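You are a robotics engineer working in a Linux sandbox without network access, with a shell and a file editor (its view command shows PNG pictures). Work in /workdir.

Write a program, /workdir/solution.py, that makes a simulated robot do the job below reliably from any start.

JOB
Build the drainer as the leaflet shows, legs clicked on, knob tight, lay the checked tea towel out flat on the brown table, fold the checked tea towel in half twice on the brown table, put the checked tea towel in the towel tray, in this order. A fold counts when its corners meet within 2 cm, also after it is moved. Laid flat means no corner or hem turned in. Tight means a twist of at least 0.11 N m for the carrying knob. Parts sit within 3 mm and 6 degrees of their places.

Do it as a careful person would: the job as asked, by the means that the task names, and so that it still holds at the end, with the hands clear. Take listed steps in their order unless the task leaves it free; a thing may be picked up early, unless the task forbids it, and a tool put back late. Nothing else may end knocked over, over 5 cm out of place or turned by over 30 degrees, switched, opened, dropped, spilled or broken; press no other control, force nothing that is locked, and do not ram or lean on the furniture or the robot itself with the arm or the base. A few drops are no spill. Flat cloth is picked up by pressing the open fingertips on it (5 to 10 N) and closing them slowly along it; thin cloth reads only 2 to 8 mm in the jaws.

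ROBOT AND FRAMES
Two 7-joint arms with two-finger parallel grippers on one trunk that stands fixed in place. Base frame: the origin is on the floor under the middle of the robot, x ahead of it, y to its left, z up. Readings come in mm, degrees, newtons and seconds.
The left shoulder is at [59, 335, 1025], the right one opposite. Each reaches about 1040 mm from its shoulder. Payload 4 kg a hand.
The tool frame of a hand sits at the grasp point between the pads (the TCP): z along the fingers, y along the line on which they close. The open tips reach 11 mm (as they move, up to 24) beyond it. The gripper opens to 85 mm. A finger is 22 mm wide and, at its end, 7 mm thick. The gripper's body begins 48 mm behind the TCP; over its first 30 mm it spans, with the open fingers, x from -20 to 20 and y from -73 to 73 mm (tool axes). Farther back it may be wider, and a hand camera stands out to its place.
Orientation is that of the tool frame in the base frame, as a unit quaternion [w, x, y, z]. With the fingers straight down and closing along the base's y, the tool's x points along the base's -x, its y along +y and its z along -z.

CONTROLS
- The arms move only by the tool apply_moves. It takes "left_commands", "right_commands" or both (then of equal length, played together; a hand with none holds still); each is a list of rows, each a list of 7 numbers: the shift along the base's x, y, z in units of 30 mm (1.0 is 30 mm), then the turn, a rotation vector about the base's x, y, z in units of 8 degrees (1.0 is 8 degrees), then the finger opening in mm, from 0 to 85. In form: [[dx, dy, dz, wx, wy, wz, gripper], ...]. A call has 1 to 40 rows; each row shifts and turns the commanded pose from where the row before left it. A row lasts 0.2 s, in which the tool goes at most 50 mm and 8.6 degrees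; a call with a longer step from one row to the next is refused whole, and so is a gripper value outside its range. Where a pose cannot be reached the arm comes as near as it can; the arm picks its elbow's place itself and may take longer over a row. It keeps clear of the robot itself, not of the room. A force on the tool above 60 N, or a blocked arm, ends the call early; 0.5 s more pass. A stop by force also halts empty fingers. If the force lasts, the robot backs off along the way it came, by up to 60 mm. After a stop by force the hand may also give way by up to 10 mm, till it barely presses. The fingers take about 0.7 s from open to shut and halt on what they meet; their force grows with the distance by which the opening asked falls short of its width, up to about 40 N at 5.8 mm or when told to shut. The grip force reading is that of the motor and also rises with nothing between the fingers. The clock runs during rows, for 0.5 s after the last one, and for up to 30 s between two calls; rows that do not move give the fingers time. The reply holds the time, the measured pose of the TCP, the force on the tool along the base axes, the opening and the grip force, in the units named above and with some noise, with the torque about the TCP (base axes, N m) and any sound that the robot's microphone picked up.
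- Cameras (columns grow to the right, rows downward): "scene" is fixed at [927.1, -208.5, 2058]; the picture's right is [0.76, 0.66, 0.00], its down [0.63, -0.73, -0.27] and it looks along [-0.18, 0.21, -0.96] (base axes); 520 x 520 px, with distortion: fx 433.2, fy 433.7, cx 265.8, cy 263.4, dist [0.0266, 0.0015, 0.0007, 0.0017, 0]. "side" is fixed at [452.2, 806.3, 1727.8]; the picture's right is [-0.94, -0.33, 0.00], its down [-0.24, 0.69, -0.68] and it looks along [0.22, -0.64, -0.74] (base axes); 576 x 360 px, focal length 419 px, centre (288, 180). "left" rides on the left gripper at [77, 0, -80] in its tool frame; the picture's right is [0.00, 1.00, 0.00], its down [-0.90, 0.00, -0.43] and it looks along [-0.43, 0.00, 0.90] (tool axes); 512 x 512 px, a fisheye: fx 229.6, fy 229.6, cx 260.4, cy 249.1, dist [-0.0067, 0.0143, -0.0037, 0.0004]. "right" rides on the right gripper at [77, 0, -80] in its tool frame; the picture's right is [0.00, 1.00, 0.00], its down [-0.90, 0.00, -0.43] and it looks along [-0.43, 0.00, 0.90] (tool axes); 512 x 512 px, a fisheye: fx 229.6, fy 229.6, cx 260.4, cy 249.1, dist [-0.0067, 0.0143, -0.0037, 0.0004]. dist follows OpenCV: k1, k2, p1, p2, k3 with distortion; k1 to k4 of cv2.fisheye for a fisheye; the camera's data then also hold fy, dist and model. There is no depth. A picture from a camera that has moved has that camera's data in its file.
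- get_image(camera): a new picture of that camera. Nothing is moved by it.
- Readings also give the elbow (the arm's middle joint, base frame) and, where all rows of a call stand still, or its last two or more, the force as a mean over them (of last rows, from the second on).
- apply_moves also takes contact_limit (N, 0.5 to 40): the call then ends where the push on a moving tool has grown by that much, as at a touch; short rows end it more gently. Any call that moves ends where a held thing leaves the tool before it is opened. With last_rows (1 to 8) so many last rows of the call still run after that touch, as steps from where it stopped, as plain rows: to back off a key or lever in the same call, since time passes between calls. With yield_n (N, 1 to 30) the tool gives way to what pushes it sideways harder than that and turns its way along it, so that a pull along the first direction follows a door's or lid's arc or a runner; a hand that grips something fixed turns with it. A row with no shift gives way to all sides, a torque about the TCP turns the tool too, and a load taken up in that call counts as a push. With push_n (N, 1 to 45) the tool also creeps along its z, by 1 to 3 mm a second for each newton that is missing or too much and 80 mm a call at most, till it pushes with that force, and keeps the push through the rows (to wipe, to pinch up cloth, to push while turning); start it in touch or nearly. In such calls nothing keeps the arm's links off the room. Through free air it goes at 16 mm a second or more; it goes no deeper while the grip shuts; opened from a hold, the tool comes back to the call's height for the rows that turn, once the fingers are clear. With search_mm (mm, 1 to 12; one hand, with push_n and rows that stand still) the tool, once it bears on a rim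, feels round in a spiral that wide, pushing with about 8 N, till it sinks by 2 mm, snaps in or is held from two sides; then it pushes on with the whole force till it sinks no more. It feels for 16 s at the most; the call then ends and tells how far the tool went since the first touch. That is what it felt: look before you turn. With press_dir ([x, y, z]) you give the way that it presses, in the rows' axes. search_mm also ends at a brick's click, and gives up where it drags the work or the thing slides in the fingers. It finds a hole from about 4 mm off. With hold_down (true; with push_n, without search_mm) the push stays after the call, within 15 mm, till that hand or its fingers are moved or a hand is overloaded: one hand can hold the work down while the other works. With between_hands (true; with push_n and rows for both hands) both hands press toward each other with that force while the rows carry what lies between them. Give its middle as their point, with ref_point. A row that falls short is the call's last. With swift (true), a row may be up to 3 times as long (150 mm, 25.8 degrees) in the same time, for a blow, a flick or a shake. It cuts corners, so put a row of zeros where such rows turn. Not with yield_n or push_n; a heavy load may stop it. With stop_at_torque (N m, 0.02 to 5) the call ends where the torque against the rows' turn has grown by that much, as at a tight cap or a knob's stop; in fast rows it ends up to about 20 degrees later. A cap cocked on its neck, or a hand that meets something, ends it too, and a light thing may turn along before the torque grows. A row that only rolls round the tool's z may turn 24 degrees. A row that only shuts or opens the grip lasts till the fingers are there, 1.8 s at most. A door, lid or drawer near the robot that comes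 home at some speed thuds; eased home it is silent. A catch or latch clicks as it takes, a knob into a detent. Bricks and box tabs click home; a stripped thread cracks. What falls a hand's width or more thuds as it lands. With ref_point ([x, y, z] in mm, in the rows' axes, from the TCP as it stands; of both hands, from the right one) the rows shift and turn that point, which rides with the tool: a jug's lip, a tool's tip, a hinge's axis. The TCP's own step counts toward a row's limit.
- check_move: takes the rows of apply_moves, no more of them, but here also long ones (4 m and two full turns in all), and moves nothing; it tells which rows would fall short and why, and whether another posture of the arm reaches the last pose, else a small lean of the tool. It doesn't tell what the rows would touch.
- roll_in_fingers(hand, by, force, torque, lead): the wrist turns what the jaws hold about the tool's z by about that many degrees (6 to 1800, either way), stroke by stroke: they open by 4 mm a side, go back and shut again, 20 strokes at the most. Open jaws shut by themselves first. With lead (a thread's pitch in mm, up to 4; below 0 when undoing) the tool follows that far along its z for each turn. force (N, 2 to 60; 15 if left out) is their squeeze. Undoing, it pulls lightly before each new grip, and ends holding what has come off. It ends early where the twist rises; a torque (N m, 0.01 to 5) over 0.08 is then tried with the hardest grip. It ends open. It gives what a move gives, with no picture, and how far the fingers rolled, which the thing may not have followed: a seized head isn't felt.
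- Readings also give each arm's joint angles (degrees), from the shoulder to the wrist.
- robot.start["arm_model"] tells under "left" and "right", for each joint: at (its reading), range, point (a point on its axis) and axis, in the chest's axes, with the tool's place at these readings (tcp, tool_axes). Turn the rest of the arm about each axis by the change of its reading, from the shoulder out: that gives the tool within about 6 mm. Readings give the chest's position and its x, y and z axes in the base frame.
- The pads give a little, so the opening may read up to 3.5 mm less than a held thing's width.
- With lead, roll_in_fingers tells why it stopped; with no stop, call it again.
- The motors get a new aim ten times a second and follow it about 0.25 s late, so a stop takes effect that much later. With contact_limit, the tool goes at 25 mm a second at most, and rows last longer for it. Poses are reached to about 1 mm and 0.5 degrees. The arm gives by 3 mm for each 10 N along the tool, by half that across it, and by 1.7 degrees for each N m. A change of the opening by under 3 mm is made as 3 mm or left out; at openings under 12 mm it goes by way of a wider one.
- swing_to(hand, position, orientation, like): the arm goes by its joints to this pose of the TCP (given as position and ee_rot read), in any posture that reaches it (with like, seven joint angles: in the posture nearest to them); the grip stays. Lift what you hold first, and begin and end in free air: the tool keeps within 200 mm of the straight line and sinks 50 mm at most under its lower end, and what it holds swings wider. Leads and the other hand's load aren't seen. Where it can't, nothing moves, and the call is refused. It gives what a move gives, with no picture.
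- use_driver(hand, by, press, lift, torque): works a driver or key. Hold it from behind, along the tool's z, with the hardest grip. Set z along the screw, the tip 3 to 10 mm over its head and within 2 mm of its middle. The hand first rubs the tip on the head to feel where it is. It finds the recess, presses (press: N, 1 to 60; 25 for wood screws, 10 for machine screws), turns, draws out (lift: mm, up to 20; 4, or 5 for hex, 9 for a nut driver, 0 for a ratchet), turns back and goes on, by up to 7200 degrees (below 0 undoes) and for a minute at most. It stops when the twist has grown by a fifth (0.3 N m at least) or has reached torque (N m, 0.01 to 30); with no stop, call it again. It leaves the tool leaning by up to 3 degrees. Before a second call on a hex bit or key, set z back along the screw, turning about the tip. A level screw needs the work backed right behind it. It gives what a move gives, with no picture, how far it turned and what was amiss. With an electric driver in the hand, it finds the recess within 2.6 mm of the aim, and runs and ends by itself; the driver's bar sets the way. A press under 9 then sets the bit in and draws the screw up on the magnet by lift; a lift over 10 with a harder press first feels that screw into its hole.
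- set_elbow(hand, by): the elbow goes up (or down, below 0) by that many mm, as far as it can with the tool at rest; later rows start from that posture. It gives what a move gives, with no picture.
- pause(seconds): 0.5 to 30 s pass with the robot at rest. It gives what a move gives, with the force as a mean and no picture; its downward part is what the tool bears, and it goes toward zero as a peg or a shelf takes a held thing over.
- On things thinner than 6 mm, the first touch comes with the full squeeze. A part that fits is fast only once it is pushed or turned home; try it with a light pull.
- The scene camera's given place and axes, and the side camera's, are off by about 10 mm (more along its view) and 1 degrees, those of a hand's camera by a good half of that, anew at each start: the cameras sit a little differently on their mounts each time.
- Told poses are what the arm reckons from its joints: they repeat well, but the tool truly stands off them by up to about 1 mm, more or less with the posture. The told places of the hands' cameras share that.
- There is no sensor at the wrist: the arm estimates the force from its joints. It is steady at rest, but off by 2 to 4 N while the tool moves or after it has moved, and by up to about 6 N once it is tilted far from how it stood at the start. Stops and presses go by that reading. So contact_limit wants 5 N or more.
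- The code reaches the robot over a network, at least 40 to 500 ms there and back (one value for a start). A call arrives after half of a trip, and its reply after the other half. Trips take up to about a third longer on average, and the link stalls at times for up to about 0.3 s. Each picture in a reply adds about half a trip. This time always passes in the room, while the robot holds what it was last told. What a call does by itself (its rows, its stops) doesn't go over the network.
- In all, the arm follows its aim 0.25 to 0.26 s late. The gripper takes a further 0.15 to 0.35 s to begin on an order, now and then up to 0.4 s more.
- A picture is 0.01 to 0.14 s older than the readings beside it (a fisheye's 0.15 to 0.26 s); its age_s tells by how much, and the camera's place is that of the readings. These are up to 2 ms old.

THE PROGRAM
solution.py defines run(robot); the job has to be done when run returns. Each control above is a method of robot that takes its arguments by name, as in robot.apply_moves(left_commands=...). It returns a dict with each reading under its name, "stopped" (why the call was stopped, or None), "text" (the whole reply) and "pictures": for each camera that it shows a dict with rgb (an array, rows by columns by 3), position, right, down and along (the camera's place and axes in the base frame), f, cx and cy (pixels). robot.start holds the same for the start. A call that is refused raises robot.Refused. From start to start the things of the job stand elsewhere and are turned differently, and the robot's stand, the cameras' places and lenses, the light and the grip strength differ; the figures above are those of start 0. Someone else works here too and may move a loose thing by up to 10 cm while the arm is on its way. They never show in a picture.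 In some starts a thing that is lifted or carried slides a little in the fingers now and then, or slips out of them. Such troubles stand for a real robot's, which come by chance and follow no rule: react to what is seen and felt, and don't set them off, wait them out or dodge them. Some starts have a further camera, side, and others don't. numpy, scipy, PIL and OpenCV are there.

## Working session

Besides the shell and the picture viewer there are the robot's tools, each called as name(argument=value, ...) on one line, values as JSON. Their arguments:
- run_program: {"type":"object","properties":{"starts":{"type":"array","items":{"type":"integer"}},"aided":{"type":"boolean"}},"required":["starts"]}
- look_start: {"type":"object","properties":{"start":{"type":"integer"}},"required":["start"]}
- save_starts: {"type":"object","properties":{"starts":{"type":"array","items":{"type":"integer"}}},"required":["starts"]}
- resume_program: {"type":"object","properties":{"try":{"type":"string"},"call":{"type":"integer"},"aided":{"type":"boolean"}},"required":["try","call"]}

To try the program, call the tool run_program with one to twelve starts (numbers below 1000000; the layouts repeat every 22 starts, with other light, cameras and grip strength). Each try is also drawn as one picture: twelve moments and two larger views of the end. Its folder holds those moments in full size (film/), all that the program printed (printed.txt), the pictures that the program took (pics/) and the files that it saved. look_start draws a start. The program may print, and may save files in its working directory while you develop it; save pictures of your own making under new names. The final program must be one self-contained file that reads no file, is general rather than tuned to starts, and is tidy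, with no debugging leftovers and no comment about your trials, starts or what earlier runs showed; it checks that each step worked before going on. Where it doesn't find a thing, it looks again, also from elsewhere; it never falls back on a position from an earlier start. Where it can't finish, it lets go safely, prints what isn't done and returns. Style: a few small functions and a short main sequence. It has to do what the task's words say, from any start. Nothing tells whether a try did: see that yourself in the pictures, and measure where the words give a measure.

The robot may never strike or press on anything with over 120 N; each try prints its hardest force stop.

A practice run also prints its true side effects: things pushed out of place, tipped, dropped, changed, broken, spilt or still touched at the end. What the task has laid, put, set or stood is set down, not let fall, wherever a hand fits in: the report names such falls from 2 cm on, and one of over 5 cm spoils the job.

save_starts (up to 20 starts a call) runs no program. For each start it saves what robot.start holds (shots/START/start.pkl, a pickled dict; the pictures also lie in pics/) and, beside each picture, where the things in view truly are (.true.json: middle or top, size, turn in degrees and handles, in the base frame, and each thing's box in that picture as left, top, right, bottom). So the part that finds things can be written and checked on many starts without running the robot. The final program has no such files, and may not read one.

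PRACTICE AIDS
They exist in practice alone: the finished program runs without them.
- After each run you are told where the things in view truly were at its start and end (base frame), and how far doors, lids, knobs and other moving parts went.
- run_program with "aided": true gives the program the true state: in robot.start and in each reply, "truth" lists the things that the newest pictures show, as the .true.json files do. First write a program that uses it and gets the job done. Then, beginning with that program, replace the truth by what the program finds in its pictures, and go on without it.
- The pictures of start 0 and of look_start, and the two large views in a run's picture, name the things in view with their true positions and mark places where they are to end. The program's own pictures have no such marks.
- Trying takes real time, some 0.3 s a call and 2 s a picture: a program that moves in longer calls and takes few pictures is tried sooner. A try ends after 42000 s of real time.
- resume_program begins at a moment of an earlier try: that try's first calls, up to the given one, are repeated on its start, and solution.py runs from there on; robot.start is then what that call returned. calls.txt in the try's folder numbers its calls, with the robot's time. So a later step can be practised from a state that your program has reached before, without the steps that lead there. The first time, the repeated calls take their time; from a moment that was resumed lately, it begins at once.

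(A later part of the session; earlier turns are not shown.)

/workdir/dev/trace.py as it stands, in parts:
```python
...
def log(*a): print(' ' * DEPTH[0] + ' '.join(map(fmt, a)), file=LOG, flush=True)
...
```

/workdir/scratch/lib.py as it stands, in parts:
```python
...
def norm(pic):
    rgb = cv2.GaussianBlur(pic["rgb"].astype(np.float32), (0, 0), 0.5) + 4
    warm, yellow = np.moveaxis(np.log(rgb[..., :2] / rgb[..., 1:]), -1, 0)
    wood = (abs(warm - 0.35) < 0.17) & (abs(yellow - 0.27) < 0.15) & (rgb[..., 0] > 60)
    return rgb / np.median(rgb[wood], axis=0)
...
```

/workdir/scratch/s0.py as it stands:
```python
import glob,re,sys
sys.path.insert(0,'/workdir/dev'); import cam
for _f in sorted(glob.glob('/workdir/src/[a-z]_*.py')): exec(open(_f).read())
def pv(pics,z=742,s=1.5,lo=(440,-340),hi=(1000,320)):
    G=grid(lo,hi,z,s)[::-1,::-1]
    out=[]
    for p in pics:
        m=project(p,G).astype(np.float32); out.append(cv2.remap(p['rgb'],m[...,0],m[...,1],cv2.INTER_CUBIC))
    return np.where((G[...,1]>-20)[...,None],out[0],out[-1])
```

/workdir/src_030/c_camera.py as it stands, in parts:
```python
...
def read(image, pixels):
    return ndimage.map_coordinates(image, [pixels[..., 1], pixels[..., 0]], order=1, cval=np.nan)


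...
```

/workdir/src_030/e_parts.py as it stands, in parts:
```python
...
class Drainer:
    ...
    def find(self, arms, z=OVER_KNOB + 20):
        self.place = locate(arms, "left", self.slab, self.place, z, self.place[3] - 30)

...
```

```bash
cd /workdir && for s in 224 225 226 227 228; do echo; echo "== $s"; sh cl.sh 030 $s | cut -c1-200; done
```

```text
== 224

S1 (271,118,279,97) a0.183 b0.35 top797 g(157,51,199,181,337,149) |open l(786,107) r(776,-21) str437 
S2 (508,326,490,328) a0.879 b0.36 top759 g(513,577,281,321,588,486) |hem1/1 l(803,201) r(801,-234) T(5.3,6),(5.3,5)>(2.0,48),(0.7,47) r(797,-229) str423 
S3 (508,370,506,368) a1.016 b0.32 top748 g(512,631,371,375,634,510) !!FORCED tuck |hem-90/-1 l(863,203) r(557,178) 
S4 (305,212,188,135) a0.279 b0.40 top809 g(186,58,233,226,150,239) |hem-11/-1 l(680,-14) r(672,-135) str123 
S5 (453,164,442,149) a0.449 b0.41 top780 g(163,329,268,85,247,393) 
S6 (455,164,442,149) a0.448 b0.41 top780 g(163,329,268,85,247,393) |hem84/-1 l(521,-80) r(883,-116) T(2.0,47),(5.3,5)>(2.0,48),(3.3,47) r(876,-114) str359 
S7 (485,164,436,122) a0.403 b0.34 top780 g(427,427,5,66,484,485) |hem-1/1 l(624,158) r(596,-265) str419 
S8 (502,360,504,364) a1.010 b0.36 top751 g(506,627,362,361,618,508) |hem-0/-1 l(528,178) r(521,-248) str414 
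S9 (510,272,500,272) a0.782 b0.33 top752 g(493,590,285,273,534,484) |hem2/1 l(753,213) r(752,-226) T(2.3,47),(5.6,7)>(2.3,48),(0.0,38) r(749,-220) str439 
S10 (481,369,507,376) a1.009 b0.32 top758 g(510,633,371,368,610,490) |hem4/-1 l(524,176) r(551,-258) str420 
S11 (480,288,478,288) a0.779 b0.37 top757 g(498,597,302,273,536,481) |hem0/1 l(769,208) r(758,-221) r(756,-177) str371 
S12 (464,366,492,374) a0.988 b0.34 top759 g(493,618,367,341,562,454) |hem1/-1 l(525,164) r(533,-265) l(530,139) str403 
S13 (468,274,502,308) a0.790 b0.37 top752 g(498,594,290,276,524,469) |hem1/1 l(755,222) r(779,-183) r(772,-135) str358 
S14 (404,370,468,371) a0.874 b0.32 top758 g(441,587,371,351,482,360) |hem2/-1 l(523,157) r(541,-248) r(543,-193) str339 
S15 (434,294,436,280) a0.693 b0.44 top758 g(378,488,304,244,480,423) |hem-0/1 l(772,149) r(763,-217) !!TimeoutError: cap

== 225

S1 (273,116,281,97) a0.182 b0.35 top797 g(157,51,199,181,337,149) |open l(786,105) r(775,-23) str419 
S2 (510,332,472,320) a0.876 b0.39 top768 g(513,587,347,328,596,463) |hem-1/1 l(802,219) r(796,-219) T(2.4,39),(6.8,7)>(1.9,39),(1.6,41) str422 
S3 (504,370,512,366) a1.018 b0.33 top751 g(507,632,368,371,629,515) |fold l(699,233) r(706,-247) 
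S4 (510,182,514,184) a0.510 b0.30 top753 g(515,515,5,5,514,514) |turn |fold |take 
S5 (482,184,480,182) a0.480 b0.31 top752 g(510,510,6,4,509,509) 
S6 (508,188,512,182) a0.504 b0.30 top748 g(513,513,6,6,513,513) T(3.1,11),(2.4,42)>(2.4,41),(2.4,41) 
S7 (260,192,260,186) a0.262 b0.30 top759 g(20,20,2,5,17,18) |put |take 
S8 (260,192,260,186) a0.263 b0.30 top759 g(20,20,2,5,17,18) 
S9 (258,182,258,192) a0.259 b0.33 top759 g(20,20,3,8,18,18) 
S10 (260,192,256,182) a0.261 b0.34 top765 g(14,16,3,7,8,10) !!DONE True 
S11 (256,194,264,180) a0.268 b0.33 top765 g(14,16,3,7,8,10) |fetch r(699,-425) 
S12 (249,189,317,118) a0.241 b0.45 top794 g(55,112,75,133,170,169) |hem-40/-1 l(816,128) r(696,-113) r(702,-109) str351 
S13 (422,218,408,90) a0.537 b0.42 top780 g(276,311,283,124,295,418) |hem-32/1 l(806,54) r(549,-197) str363 
S14 (414,362,390,260) a0.723 b0.44 top770 g(308,501,356,169,365,415) |hem12/-1 l(545,84) r(622,-238) str364 
S15 (468,359,380,362) a0.817 b0.30 top772 g(335,501,308,338,510,450) |hem1/1 l(815,211) r(804,-190) l(808,157) str339 !!TimeoutError: cap

== 226

S1 (273,114,284,90) a0.182 b0.36 top797 g(157,51,199,180,336,149) |open l(785,107) r(778,-25) str401 
S2 (510,319,450,316) a0.861 b0.34 top773 g(515,602,332,283,540,455) |hem3/1 l(797,241) r(801,-195) T(2.3,45),(5.9,8)>(2.0,45),(0.0,36) r(796,-189) str421 
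S3 (494,368,510,361) a1.014 b0.34 top749 g(493,630,349,368,604,512) |hem2/-1 l(518,212) r(539,-236) l(524,203) str437 
S4 (496,274,504,270) a0.766 b0.42 top747 g(495,589,280,293,553,494) |hem0/1 l(764,218) r(745,-219) T(5.3,5),(5.6,5)>(0.0,36),(0.0,36) l(761,216) r(742,-215) str420 
S5 (508,372,504,350) a1.011 b0.38 top750 g(497,637,352,374,603,509) |hem2/-1 l(528,208) r(542,-229) l(533,194) str420 
S6 (496,272,510,299) a0.798 b0.39 top746 g(499,595,291,295,554,491) |hem1/1 l(765,233) r(764,-204) l(761,231) r(760,-198) str420 
S7 (510,372,510,352) a1.022 b0.38 top746 g(497,638,354,374,607,514) |hem1/-1 l(520,209) r(532,-228) l(526,202) l(530,197) str420 
S8 (510,261,504,285) a0.768 b0.39 top750 g(498,589,290,293,551,482) |hem3/1 l(738,242) r(765,-197) l(735,232) str420 
S9 (496,366,504,370) a1.018 b0.41 top757 g(498,637,357,362,597,505) |hem1/-1 l(522,208) r(530,-231) l(528,193) str420 
S10 (498,273,500,289) a0.756 b0.39 top749 g(499,596,288,294,556,496) |hem3/1 l(749,238) r(767,-190) str421 
S11 (490,372,504,370) a1.009 b0.38 top753 g(492,626,360,369,611,509) |hem0/-1 l(523,208) r(518,-230) l(528,203) r(523,-226) str420 
S12 (490,282,504,272) a0.774 b0.38 top750 g(492,579,282,304,566,492) |hem0/1 l(765,221) r(751,-213) str420 
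S13 (498,372,508,374) a1.026 b0.40 top753 g(502,637,360,367,608,510) |hem1/-1 l(519,210) r(530,-229) !!TimeoutError: cap

== 227

S1 (271,119,286,89) a0.179 b0.36 top797 g(157,51,199,181,337,149) |open l(785,105) l(790,97) T(5.5,5)>(3.7,44) r(776,-23) str389 
S2 (444,338,406,322) a0.747 b0.39 top755 g(395,462,321,343,535,356) |hem2/1 l(789,185) r(794,-200) str421 
S3 (462,366,478,364) a0.941 b0.35 top759 g(434,568,370,363,579,450) |hem1/-1 l(523,176) r(526,-240) l(528,134) str370 
S4 (484,279,462,290) a0.749 b0.34 top770 g(477,552,298,292,535,439) |hem1/1 l(751,223) r(771,-209) str436 
S5 (510,376,514,364) a1.022 b0.33 top749 g(508,630,372,373,632,512) |fold l(705,220) r(699,-264) 
S6 (516,186,514,186) a0.513 b0.30 top753 g(515,516,7,6,514,515) |turn |fold |take 
S7 (454,184,454,178) a0.446 b0.33 top750 g(513,513,7,6,512,512) 
S8 (486,178,490,176) a0.483 b0.33 top748 g(514,514,6,7,513,513) T(3.3,11),(2.2,45)>(2.2,45),(2.2,44) 
S9 (254,190,258,184) a0.255 b0.31 top759 g(15,16,5,8,15,14) |put |take 
S10 (254,190,258,186) a0.255 b0.31 top759 g(15,16,5,8,15,14) 
S11 (258,180,250,190) a0.250 b0.31 top758 g(15,14,5,9,14,14) 
S12 (256,180,254,188) a0.255 b0.32 top761 g(9,9,5,10,9,10) !!DONE True 
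S13 (260,182,250,192) a0.253 b0.35 top761 g(9,9,5,10,9,10) |fetch r(700,-427) 
S14 (284,143,290,128) a0.230 b0.42 top802 g(145,174,54,114,223,225) |hem-28/-1 l(796,117) r(702,-129) l(794,107) str455 
S15 (482,297,296,262) a0.582 b0.44 top768 g(321,250,299,234,474,484) |hem-43/1 l(802,72) r(515,-230) str421 
S16 (512,358,510,366) a1.016 b0.40 top751 g(502,632,358,368,615,512) |hem0/-1 l(519,199) r(527,-243) l(524,188) str421 
S17 (516,269,506,290) a0.772 b0.32 top749 g(488,592,301,304,578,513) |hem2/1 l(751,237) r(774,-223) l(748,227) str437 
S18 (498,378,510,370) a1.018 b0.33 top755 g(509,622,368,372,629,501) |fold l(707,213) r(699,-264) !!r = fold_twice(arms, layout, cover, 15) and put_in_tray(arms !!TimeoutError: cap

== 228

S1 (273,119,286,89) a0.184 b0.36 top797 g(157,51,199,181,337,149) |open l(785,108) r(777,-23) str426 
S2 (514,346,484,340) a0.921 b0.35 top756 g(514,584,314,359,593,455) |hem-2/1 l(816,214) r(801,-242) l(812,203) str437 
S3 (496,376,512,362) a1.016 b0.32 top750 g(505,622,361,374,633,513) |hem-1/-1 l(530,200) r(533,-241) T(6.4,6),(6.8,5)>(2.0,39),(2.0,38) str422 
S4 (512,288,512,298) a0.815 b0.33 top749 g(505,586,303,303,587,500) |hem-0/1 l(774,208) r(772,-236) str437 
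S5 (508,374,512,368) a1.025 b0.32 top748 g(509,630,371,373,634,514) !!FORCED tuck |hem-1/-1 l(526,205) r(520,-140) r(527,-25) str225 
S6 (400,299,282,390) a0.679 b0.33 top775 g(405,285,267,281,446,183) |hem3/-1 l(506,67) r(505,-151) str211 
S7 (392,386,250,381) a0.654 b0.30 top766 g(389,349,285,354,374,93) |hem-2/1 l(837,116) r(826,-204) T(2.0,38),(5.6,5)>(2.0,38),(2.0,37) str307 
S8 (360,381,428,361) a0.790 b0.32 top765 g(348,510,297,366,470,380) |hem-0/-1 l(516,148) r(528,-220) r(530,-125) T(2.4,39),(6.0,5)>(2.0,38),(2.0,38) str259 
S9 (440,379,288,374) a0.801 b0.43 top773 g(486,404,320,341,461,167) |hem-3/1 l(843,151) r(826,-225) str371 
S10 (450,368,454,366) a0.907 b0.35 top761 g(472,568,310,372,559,429) |hem0/-1 l(522,173) r(527,-225) r(531,-159) str324 
S11 (432,286,440,258) a0.680 b0.43 top764 g(450,503,226,292,486,398) |hem-1/1 l(772,146) r(748,-219) r(750,-132) str273 
S12 (414,328,371,390) a0.752 b0.32 top769 g(345,564,295,372,411,391) |hem-85/-1 l(845,158) r(545,127) T(6.0,5),(6.4,5)>(2.0,38),(2.4,38) str289 
S13 (402,340,447,374) a0.834 b0.36 top764 g(421,581,306,300,439,412) |hem87/-1 l(517,-156) r(885,-221) r(817,-205) str316 !!TimeoutError: cap
```

```bash
cd /workdir && python3 scratch/sv.py 030 222:2,3,4,5,6 223:2,3,7,8,9,11,13
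```

```text
(no output)
```

View /workdir/v/m.png

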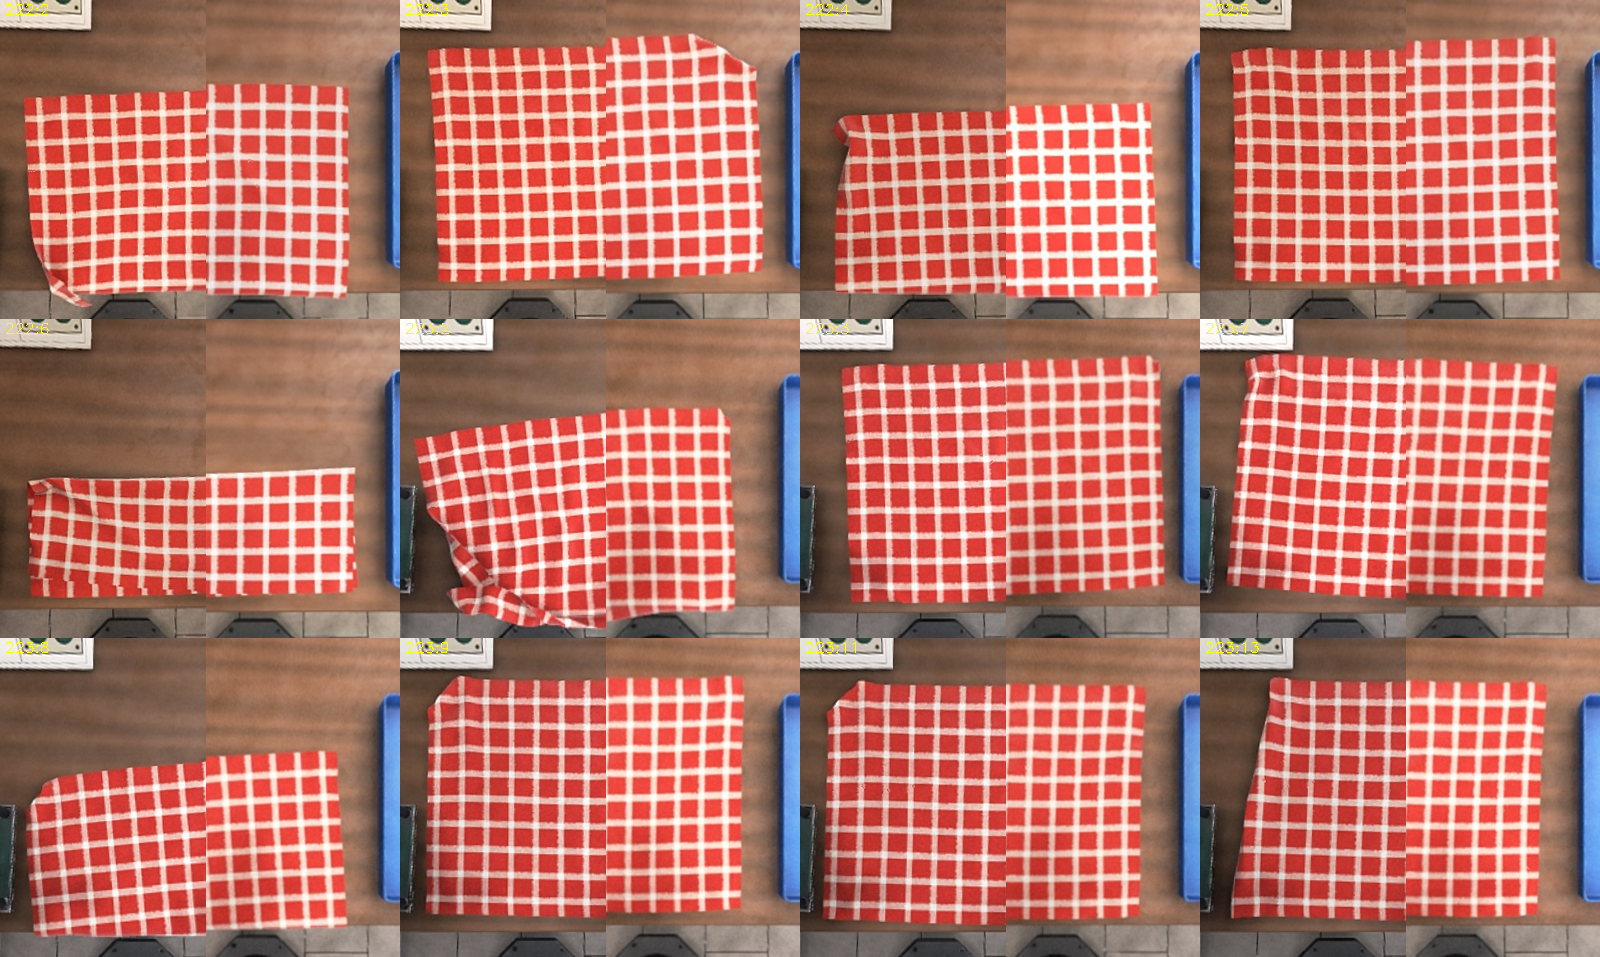

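```bash
cd /workdir && cat > scratch/tr.py <<'P'
import re,sys
T=open(f'/workdir/runs/{sys.argv[1]}_start{sys.argv[2]}/log.txt').read(); a,b=int(sys.argv[3]),int(sys.argv[4]); n=0
for l in T[T.find('> lay_of_the'):].split('\n'):
    l=l.strip()
    if m:=re.match(r'SURVEY (\d+)',l): n=int(m[1])
    if not a<=n<=b or n==b and not l.startswith(('SURV','TRUE surv')): continue
    if l.startswith('SURVEY'): print(re.sub(r'pic \d+ | ymax.*','',l))
    elif l.startswith('TRUE'): print('  ',re.sub(r' top.*gaps','',l[5:]))
    elif m:=re.match(r'#(\d+) (\d+)s ([lr]) (\S+) w (\S+) F (\S+) .*(push_n\S*|contact_limit:5)',l): print('    ',m[1],m[3],re.sub(r'\.\d','',m[4]),m[5],re.sub(r'\.\d','',m[6]),m[7][:9])
    elif l.startswith('TIGHTEN'): print('    ',l)
P
python3 scratch/tr.py 030 226 2 6
```

```text
SURVEY 2 head 2.54 ((808,280),(494,222),(498,-228),(814,-230)) sides (510,319,450,316) area 0.861 blunt 0.34
   survey ((810,282,741),(815,-233,741),(485,-224,699),(532,227,747)) (515,602,332,283,540,455)
     93 l [797,241,767] 5.0/6 [-2,-5,8] push_n:8,
     93 r [801,-195,767] 5.6/7 [0,5,8] push_n:8,
     TIGHTEN {left:(2.30,45.10),right:(5.90,8.70)} {left:(2.00,45.10),right:(0.00,36.10)}
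   gather ((810,265,741),(828,-212,741),(476,-229,712),(511,159,742)) (477,597,353,317,487,390)
     102 r [796,-189,766] 7.3/13 [-0,2,8] push_n:8,
   gather ((810,260,742),(825,-199,741),(478,-231,712),(511,159,742)) (459,593,349,315,476,392)
   carry_between ((650,162,1132),(663,-161,1132),(610,-216,847),(564,193,833)) (323,475,295,312,473,411)
     109 l [628,213,1172] 2.0/45 [1,-1,-2] contact_l
     109 r [628,-214,1172] 2.0/45 [-0,3,-2] contact_l
   carry_between ((461,222,1131),(473,-215,1128),(414,-265,847),(377,224,836)) (437,565,291,306,535,490)
   carry_between ((886,228,741),(885,-211,741),(534,-267,748),(511,246,741)) (439,607,355,375,590,513)
     115 l [864,212,770] 2.0/45 [-1,0,4] push_n:7,
     115 r [864,-210,769] 2.0/45 [0,-2,4] push_n:7,
     116 l [865,229,766] 43.9/0 [-2,-0,3] push_n:7,
     116 r [864,-229,765] 43.6/0 [2,1,0] push_n:7,
SURVEY 3 head 2.31 ((880,258),(512,242),(536,-268),(896,-236)) sides (494,368,510,361) area 1.014 blunt 0.34
   survey ((881,259,741),(882,-234,741),(534,-267,748),(513,245,741)) (493,630,349,368,604,512)
     127 l [518,212,767] 0.0/36 [-0,-3,8] push_n:8,
     127 r [539,-236,767] 2.0/45 [0,1,9] push_n:8,
   gather ((876,252,741),(880,-238,741),(523,-252,744),(508,225,741)) (490,615,357,368,593,477)
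     135 l [524,203,766] 6.3/11 [0,-6,7] push_n:8,
   gather ((876,252,741),(879,-238,741),(523,-251,744),(506,206,755)) (490,614,356,373,580,457)
   carry_between ((745,209,837),(755,-176,828),(745,-164,1130),(738,152,1138)) (385,474,302,306,451,316)
     142 l [741,221,1169] 2.3/45 [-3,-1,0] contact_l
     142 r [742,-221,1169] 2.0/45 [0,3,-1] contact_l
   carry_between ((910,259,855),(880,-230,855),(891,-233,1149),(884,221,1152)) (489,573,294,300,540,454)
   carry_between ((781,258,741),(768,-240,741),(410,-232,741),(410,221,751)) (498,614,358,372,583,453)
SURVEY 4 head 0.00 ((776,256),(502,250),(502,-254),(772,-240)) sides (496,274,504,270) area 0.766 blunt 0.42
   survey ((778,257,741),(760,-238,741),(496,-252,648),(499,242,652)) (495,589,280,293,553,494)
     158 l [764,218,768] 5.3/6 [0,-6,8] push_n:8,
     158 r [745,-219,767] 5.6/7 [-1,4,8] push_n:8,
     TIGHTEN {left:(5.30,5.80),right:(5.60,5.90)} {left:(0.00,36.20),right:(0.00,36.40)}
   gather ((775,256,741),(763,-233,741),(492,-254,648),(497,245,649)) (489,590,287,293,554,499)
     167 l [761,216,768] 2.3/45 [0,-0,7] push_n:8,
     167 r [742,-215,767] 5.0/5 [1,0,7] push_n:8,
   gather ((776,229,747),(762,-239,741),(499,-257,654),(499,249,661)) (468,567,277,290,560,506)
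   carry_between ((653,156,1133),(659,-162,1128),(620,-196,841),(633,193,803)) (318,458,291,332,482,391)
     174 l [628,206,1173] 2.3/45 [1,0,-2] contact_l
     174 r [628,-205,1172] 2.0/45 [-1,-1,-1] contact_l
     175 l [628,214,1173] 2.3/44 [0,-2,-0] contact_l
     175 r [628,-212,1172] 2.0/45 [-0,1,-1] contact_l
   carry_between ((464,212,1130),(470,-218,1124),(402,-274,846),(420,228,806)) (430,566,291,327,550,503)
   carry_between ((886,225,741),(886,-218,741),(533,-273,744),(519,240,741)) (443,610,357,367,586,513)
     181 l [864,211,769] 2.0/45 [-0,-0,3] push_n:7,
     181 r [864,-210,770] 2.0/44 [-0,-1,5] push_n:7,
     182 l [863,229,767] 43.9/0 [0,-4,2] push_n:7,
     182 r [863,-228,765] 44.9/1 [0,3,0] push_n:7,
SURVEY 5 head 1.64 ((892,260),(520,238),(538,-266),(888,-248)) sides (508,372,504,350) area 1.011 blunt 0.38
   survey ((894,261,741),(887,-236,741),(536,-266,744),(520,243,741)) (497,637,352,374,603,509)
     193 l [528,208,767] 0.0/30 [-1,-4,7] push_n:8,
     193 r [542,-229,767] 5.0/6 [-0,5,8] push_n:8,
   gather ((885,256,741),(889,-235,741),(534,-247,744),(516,231,741)) (491,613,355,369,596,478)
     201 l [533,194,768] 2.3/45 [2,-3,7] push_n:8,
   gather ((883,258,741),(889,-235,741),(534,-244,744),(513,203,741)) (493,611,355,374,577,447)
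   carry_between ((718,188,848),(720,-176,842),(751,-163,1131),(742,157,1122)) (364,452,290,276,435,320)
     208 l [742,214,1169] 2.3/45 [-0,-1,-2] contact_l
     208 r [742,-212,1168] 2.0/44 [0,1,-1] contact_l
   carry_between ((902,266,870),(903,-225,862),(897,-222,1151),(892,213,1140)) (491,563,289,275,518,435)
   carry_between ((777,273,741),(776,-226,741),(417,-225,741),(404,219,737)) (499,614,359,376,580,444)
SURVEY 6 head 0.99 ((774,272),(502,254),(492,-256),(790,-224)) sides (496,272,510,299) area 0.798 blunt 0.39
   survey ((776,273,741),(776,-226,741),(496,-247,664),(497,244,649)) (499,595,291,295,554,491)
```

```bash
cd /workdir && cat > scratch/lay.py <<'P'
import re,glob,numpy as np
from ast import literal_eval as ev
def lays(f):
    T=open(f).read(); T=T[T.find('> lay_of_the'):]
    if 'TRUE survey' not in T: return
    cur=None; E=None; n=0
    for l in T.split('\n'):
        l=l.strip()
        if m:=re.match(r'SURVEY (\d+).*area (\S+) blunt (\S+)',l): n=int(m[1]); area=float(m[2]); blunt=float(m[3])
        elif m:=re.match(r'TRUE (\w+) (\S+) top',l):
            E=np.array(ev(m[2]),float)
            if cur is not None:
                if m[1]=='survey': cur.update(after=E,area2=area,blunt2=blunt); yield cur; cur=None
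                else: cur['ev'].append((m[1],E,dict(pos)))
        elif m:=re.match(r'> lay_by_hem .*> (\S+) (\S+)$',l): cur=dict(f=f,n=n,ahead=float(m[1]),side=int(m[2]),before=E,area=area,ev=[],pin={'l':[],'r':[]},T=[]); pos={}
        elif cur is not None:
            if m:=re.match(r'#(\d+) (\d+)s ([lr]) (\S+) w (\S+)/(\d+) F',l):
                pos[m[3]]=(np.array(ev(m[4])),float(m[5]),int(m[6]))
                if 'push_n:8,press' in l: cur['pin'][m[3]].append([np.array(ev(m[4])),E,float(m[5]),int(m[6]),len(cur['ev'])])
            elif l.startswith('TIGHTEN'): cur['T'].append(l)
def corner_of(E,h,side):
    s=1 if h=='l' else -1
    return int(np.argmax(E[:,0]*side+s*E[:,1]))
def deficit(E,i):
    d=np.sort(np.linalg.norm(E-E[i],axis=1))[1:]
    return np.array([370,513,632])-d
ALL=[c for f in sorted(glob.glob('/workdir/runs/02[5-9]_*/log.txt')+glob.glob('/workdir/runs/03*_*/log.txt')) for c in lays(f)]
if __name__=='__main__':
  for c in ALL:
    if c['side']==1 and abs(c['ahead'])<12 and c['area']>.7 and c['area2']>.9:
        s=c['f'].split('/')[-2].replace('start','')+':%d'%c['n']
        for h in 'lr':
            i=corner_of(c['before'],h,1); sg=1 if h=='l' else -1
            if not c['pin'][h]: continue
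            p,E,w,F,k=c['pin'][h][-1]
            cb=[e for e in c['ev'] if e[0]=='carry_between']
            if len(cb)<3: continue
            rel=lambda e:np.int32((e[1][i]-e[2][h][0]+[0,0,24])*[1,sg,1]).tolist()
            print(s.ljust(12),h,len(c['pin'][h]),'off',np.int32((E[i]-p)[:2]*[1,sg]).tolist(),'w %.1f>%.1f'%(w,cb[1][2][h][1]),'hang',rel(cb[1]),'end',rel(cb[2]),'def',np.int32(deficit(c['after'],i)).tolist(),'***'*(deficit(c['after'],i)[2]>14))
P
python3 scratch/lay.py | tr -d ' ' | sed 's/off/ off/; s/w/ w/; s/hang/ h/; s/end/ e/; s/def/ d/' | awk '{printf "%-78s%s", $0, (NR%2?"":"\n")}'
```

```text
Traceback (most recent call last):
  File "/workdir/scratch/lay.py", line 39, in <module>
    print(s.ljust(12),h,len(c['pin'][h]),'off',np.int32((E[i]-p)[:2]*[1,sg]).tolist(),'w %.1f>%.1f'%(w,cb[1][2][h][1]),'hang',rel(cb[1]),'end',rel(cb[2]),'def',np.int32(deficit(c['after'],i)).tolist(),'***'*(deficit(c['after'],i)[2]>14))
                                                                                                                                                                                                         ~~~~~^^~~~~~~~~~~~~~~~~~~~~~~~~~~~~
TypeError: can't multiply sequence by non-int of type 'numpy.bool'
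```

```bash
cd /workdir && sed -i "s/'\*\*\*'\*(deficit(c\['after'\],i)\[2\]>14)/'***'*int(deficit(c['after'],i)[2]>14)/" scratch/lay.py && python3 scratch/lay.py | sed 's/, /,/g; s/  */ /g; s/ off / /; s/ w / /; s/hang /h/; s/end /e/; s/def /d/'
```

```text
025_201:2 l 1 [13,37] 6.5>2.0 h[16,-6,-23] e[24,15,-5] d[0,-1,-2] 
025_201:2 r 1 [17,38] 5.3>2.4 h[21,11,-16] e[28,15,-4] d[0,-1,0] 
025_202:2 l 2 [23,26] 1.6>1.6 h[27,14,7] e[32,13,15] d[0,7,7] 
025_202:2 r 1 [15,33] 2.4>2.4 h[15,8,-15] e[22,14,-3] d[2,7,1] 
025_202:17 l 1 [20,38] 2.4>2.4 h[13,9,-17] e[22,15,-5] d[-1,91,15] ***
025_202:17 r 1 [-31,29] 2.4>1.9 h[-18,-4,-44] e[-47,-14,-5] d[59,91,115] ***
025_203:2 l 1 [13,36] 6.0>2.0 h[19,6,-17] e[24,13,-5] d[-1,-2,-5] 
025_203:2 r 1 [13,39] 7.2>2.4 h[15,8,-18] e[22,15,-6] d[-2,-2,0] 
025_203:17 l 1 [15,30] 2.0>2.0 h[12,14,-11] e[19,14,2] d[-1,29,49] ***
025_203:17 r 2 [-28,35] 2.4>2.0 h[11,13,-45] e[-10,32,-5] d[27,29,49] ***
025_203:19 l 1 [14,33] 6.4>2.0 h[13,14,-13] e[22,15,-2] d[1,43,26] ***
025_203:19 r 1 [-23,57] 7.6>2.0 h[-1,3,-54] e[-28,36,-2] d[55,43,68] ***
025_204:2 l 1 [13,41] 2.3>2.3 h[14,6,-17] e[21,14,-5] d[0,-2,0] 
025_204:2 r 1 [15,41] 2.7>2.3 h[18,9,-16] e[25,14,-4] d[1,-2,0] 
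025_204:16 l 1 [-16,25] 6.8>1.9 h[6,19,-30] e[-7,-14,-5] d[11,65,55] ***
025_204:16 r 1 [18,35] 7.6>2.3 h[14,6,-20] e[22,15,-5] d[-2,65,8] 
025_204:18 l 1 [-14,23] 1.9>1.5 h[-14,13,-42] e[-24,15,7] d[89,15,65] ***
025_204:18 r 1 [13,36] 2.3>2.3 h[15,10,-14] e[23,14,-5] d[2,15,6] 
025_204:20 l 1 [-19,26] 1.5>1.5 h[6,-6,-42] e[0,34,4] d[78,75,38] ***
025_204:20 r 1 [10,11] 6.5>1.9 h[29,-12,-41] e[-12,-14,-6] d[55,75,110] ***
025_205:2 l 1 [14,41] 2.5>1.9 h[13,12,-11] e[22,12,-5] d[-1,-1,0] 
025_205:2 r 1 [16,37] 6.8>1.9 h[16,11,-18] e[25,16,-4] d[0,-1,-1] 
025_205:15 l 1 [16,37] 2.5>2.5 h[16,-5,-17] e[25,13,-5] d[-2,-2,0] 
025_205:15 r 1 [15,41] 2.5>2.5 h[15,10,-14] e[23,14,-4] d[1,-2,1] 
025_205:18 l 1 [19,30] 2.5>2.5 h[16,9,-17] e[25,14,-5] d[-3,4,-1] 
025_205:18 r 3 [16,43] 1.9>1.9 h[26,-3,-31] e[24,18,-4] d[9,4,9] 
025_206:2 l 1 [-9,-62] 2.0>2.0 h[13,-42,-5] e[12,-47,-3] d[-3,125,103] ***
025_206:2 r 1 [14,35] 2.4>2.4 h[17,7,-16] e[24,14,-4] d[0,125,65] ***
025_206:4 l 1 [5,-33] 2.0>2.0 h[8,-14,-5] e[13,-15,-2] d[0,61,45] ***
025_206:4 r 1 [17,30] 2.4>2.4 h[16,5,-17] e[24,13,-6] d[-3,61,44] ***
025_206:6 l 2 [26,33] 2.0>2.0 h[24,6,-20] e[33,14,-5] d[-1,0,-1] 
025_206:6 r 1 [17,36] 6.0>2.4 h[19,7,-17] e[26,13,-6] d[-2,0,0] 
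025_207:2 l 1 [10,38] 5.5>2.1 h[9,1,-27] e[20,17,-6] d[-2,0,-3] 
025_207:2 r 1 [14,35] 6.5>2.1 h[5,10,-21] e[18,16,-7] d[0,0,0] 
025_207:17 l 1 [13,39] 5.5>2.5 h[25,6,-18] e[33,13,-4] d[2,25,8] 
025_207:17 r 2 [-22,23] 7.2>2.9 h[-4,15,-18] e[0,10,-9] d[71,25,67] ***
025_208:2 l 1 [13,37] 1.5>1.5 h[14,8,-16] e[19,4,-4] d[-2,3,1] 
025_208:2 r 1 [14,36] 6.8>2.0 h[18,9,-19] e[26,14,-5] d[2,3,0] 
027_203:5 l 1 [8,36] 2.0>2.0 h[6,2,-17] e[11,13,-6] d[2,10,-3] 
027_203:5 r 1 [14,26] 6.0>2.0 h[11,17,-12] e[19,13,4] d[10,10,18] ***
027_211:2 l 1 [11,37] 5.4>2.4 h[14,-1,-19] e[21,14,-4] d[-2,0,-5] 
027_211:2 r 1 [16,40] 2.4>2.4 h[17,8,-14] e[26,13,-4] d[-1,0,1] 
028_212:2 l 2 [21,38] 5.3>2.0 h[24,3,-19] e[30,16,-5] d[-1,-2,2] 
028_212:2 r 2 [21,36] 2.0>2.0 h[0,14,-31] e[-3,31,0] d[3,-2,-3] 
028_214:2 l 1 [12,42] 2.3>2.3 h[13,10,-14] e[22,13,-5] d[0,1,1] 
028_214:2 r 1 [15,38] 2.3>2.3 h[16,8,-15] e[24,13,-4] d[0,1,0] 
028_215:2 l 1 [13,33] 2.1>2.1 h[14,11,-13] e[21,13,-5] d[6,14,21] ***
028_215:2 r 1 [12,30] 2.3>2.3 h[14,4,-17] e[21,14,-5] d[1,14,16] ***
028_218:2 l 2 [23,25] 2.4>2.4 h[25,1,-2] e[30,2,4] d[-4,3,4] 
028_218:2 r 1 [14,36] 2.4>2.4 h[16,7,-16] e[21,13,-4] d[1,3,-4] 
028_219:2 l 1 [12,30] 1.8>1.0 h[20,8,-7] e[28,13,3] d[-1,6,3] 
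028_219:2 r 1 [14,33] 2.4>2.4 h[15,7,-16] e[21,13,-4] d[-1,6,0] 
028_220:2 l 1 [15,37] 2.4>2.4 h[16,5,-16] e[23,14,-5] d[0,-2,-2] 
028_220:2 r 1 [14,41] 2.4>2.4 h[17,8,-15] e[24,14,-5] d[0,-2,0] 
030_1004:2 l 2 [31,40] 1.6>1.6 h[30,32,7] e[36,31,13] d[-2,0,1] 
030_1004:2 r 1 [16,35] 2.3>2.3 h[13,8,-18] e[21,16,-5] d[1,0,1] 
030_1005:2 l 1 [14,39] 2.3>2.3 h[11,10,-14] e[21,13,-5] d[0,-1,0] 
030_1005:2 r 1 [15,38] 7.2>2.3 h[16,8,-18] e[24,14,-5] d[0,-1,0] 
030_1010:2 l 1 [12,30] 1.6>1.6 h[15,1,-2] e[20,1,1] d[-2,2,6] 
030_1010:2 r 1 [14,36] 2.4>2.4 h[17,8,-15] e[23,13,-3] d[0,2,-2] 
030_222:2 l 1 [13,38] 5.2>2.0 h[15,0,-20] e[24,15,-5] d[-2,44,-1] 
030_222:2 r 2 [23,22] 1.6>0.8 h[-14,21,-46] e[-47,-7,-5] d[78,44,90] ***
030_222:4 l 1 [1,37] 4.0>2.0 h[5,7,-16] e[4,7,-3] d[4,0,0] 
030_222:4 r 1 [19,35] 4.0>2.4 h[20,1,-18] e[27,14,-5] d[-2,0,0] 
030_223:2 l 1 [8,39] 6.3>2.2 h[15,12,-15] e[21,15,-5] d[-2,3,0] 
030_223:2 r 2 [15,47] 5.2>2.2 h[19,0,-32] e[17,18,-4] d[15,3,12] 
030_223:6 l 1 [6,24] 5.9>1.9 h[7,11,-9] e[14,13,5] d[17,6,18] ***
030_223:6 r 1 [13,31] 2.2>2.2 h[15,12,-10] e[22,13,-5] d[0,6,-4] 
030_223:8 l 3 [14,52] 5.5>2.2 h[19,-10,-41] e[4,22,-5] d[27,27,39] ***
030_223:8 r 3 [27,16] 5.9>2.2 h[27,9,-12] e[31,12,-2] d[-1,27,0] 
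030_223:10 l 2 [1,71] 3.0>2.2 h[15,-7,-40] e[-20,4,-4] d[39,36,60] ***
030_223:10 r 1 [13,34] 7.0>2.2 h[12,11,-17] e[20,15,-5] d[0,36,-5] 
030_223:12 l 2 [-21,11] 2.2>2.2 h[13,-16,-20] e[-11,-30,-5] d[25,105,113] ***
030_223:12 r 2 [16,14] 2.2>2.2 h[16,16,-3] e[23,14,-4] d[-2,105,13] 
030_224:2 l 1 [11,39] 5.3>2.0 h[14,11,-17] e[20,16,-7] d[-5,0,0] 
030_224:2 r 2 [22,25] 1.7>1.7 h[31,11,-11] e[37,10,-2] d[-1,0,-2] 
030_224:9 l 1 [12,35] 2.3>2.3 h[13,15,-3] e[20,15,1] d[-1,22,-1] 
030_224:9 r 2 [10,-9] 2.0>2.0 h[44,2,4] e[47,5,13] d[1,22,21] ***
030_224:11 l 1 [13,32] 2.0>2.0 h[14,17,-2] e[19,15,2] d[2,58,13] 
030_224:11 r 2 [-8,45] 5.3>2.0 h[-1,-13,-52] e[-6,2,-5] d[28,58,69] ***
030_225:2 l 1 [12,37] 6.8>1.9 h[19,12,-5] e[22,12,1] d[-1,5,0] 
030_225:2 r 1 [15,36] 6.5>1.6 h[10,22,-22] e[16,28,-8] d[1,5,2] 
030_226:2 l 1 [12,40] 5.0>2.0 h[14,9,-18] e[21,15,-5] d[1,19,1] 
030_226:2 r 2 [31,22] 7.3>2.0 h[25,4,-21] e[20,0,-5] d[20,19,27] ***
030_226:4 l 2 [13,39] 2.3>2.3 h[16,0,-19] e[22,13,-5] d[-4,15,-5] 
030_226:4 r 2 [20,17] 5.0>2.0 h[23,6,-26] e[22,6,-5] d[17,15,28] ***
030_226:6 l 2 [15,13] 5.3>2.3 h[21,4,-16] e[26,14,-5] d[-4,15,-6] 
030_226:6 r 2 [16,5] 2.3>2.3 h[17,-5,-10] e[20,0,-4] d[15,15,24] ***
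030_226:8 l 2 [8,31] 2.3>2.3 h[16,10,-14] e[23,12,-5] d[7,14,-5] 
030_226:8 r 1 [8,20] 2.0>2.0 h[14,-2,-12] e[17,0,-5] d[12,14,34] ***
030_226:10 l 1 [10,37] 2.0>2.3 h[13,9,-16] e[20,15,-6] d[0,20,5] 
030_226:10 r 1 [0,32] 1.7>1.7 h[-10,9,-24] e[-12,1,-5] d[9,20,20] ***
030_226:12 l 1 [12,34] 5.3>2.3 h[14,4,-17] e[20,14,-5] d[2,10,-5] 
030_226:12 r 1 [10,23] 5.0>2.0 h[20,0,-14] e[20,1,-4] d[9,10,23] ***
030_227:2 l 1 [14,-24] 1.9>1.5 h[12,-15,-4] e[19,-16,-1] d[6,78,63] ***
030_227:2 r 1 [15,33] 2.2>2.2 h[16,6,-16] e[24,13,-5] d[0,78,52] ***
030_227:4 l 1 [8,15] 1.9>1.9 h[13,0,-2] e[20,0,1] d[-3,4,1] 
030_227:4 r 1 [15,27] 2.2>2.2 h[14,5,-17] e[21,13,-5] d[-2,4,0] 
030_227:17 l 2 [14,17] 1.9>1.9 h[14,0,-1] e[20,0,2] d[1,11,9] 
030_227:17 r 1 [13,28] 2.2>2.2 h[14,13,-11] e[21,15,-4] d[-2,11,2] 
030_228:2 l 2 [24,18] 2.4>2.4 h[23,1,-2] e[28,0,3] d[-4,7,9] 
030_228:2 r 1 [13,31] 2.4>2.4 h[15,8,-15] e[21,14,-5] d[8,7,-1] 
030_228:4 l 1 [16,26] 2.0>2.0 h[16,0,-4] e[22,0,0] d[-3,3,1] 
030_228:4 r 1 [15,33] 2.4>2.4 h[17,10,-12] e[23,13,-2] d[-1,3,-2] 
030_228:9 l 1 [15,35] 2.0>2.4 h[9,8,-18] e[18,15,-5] d[-2,40,63] ***
030_228:9 r 1 [-46,67] 2.0>2.0 h[9,5,-63] e[-50,37,-2] d[59,40,72] ***
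```

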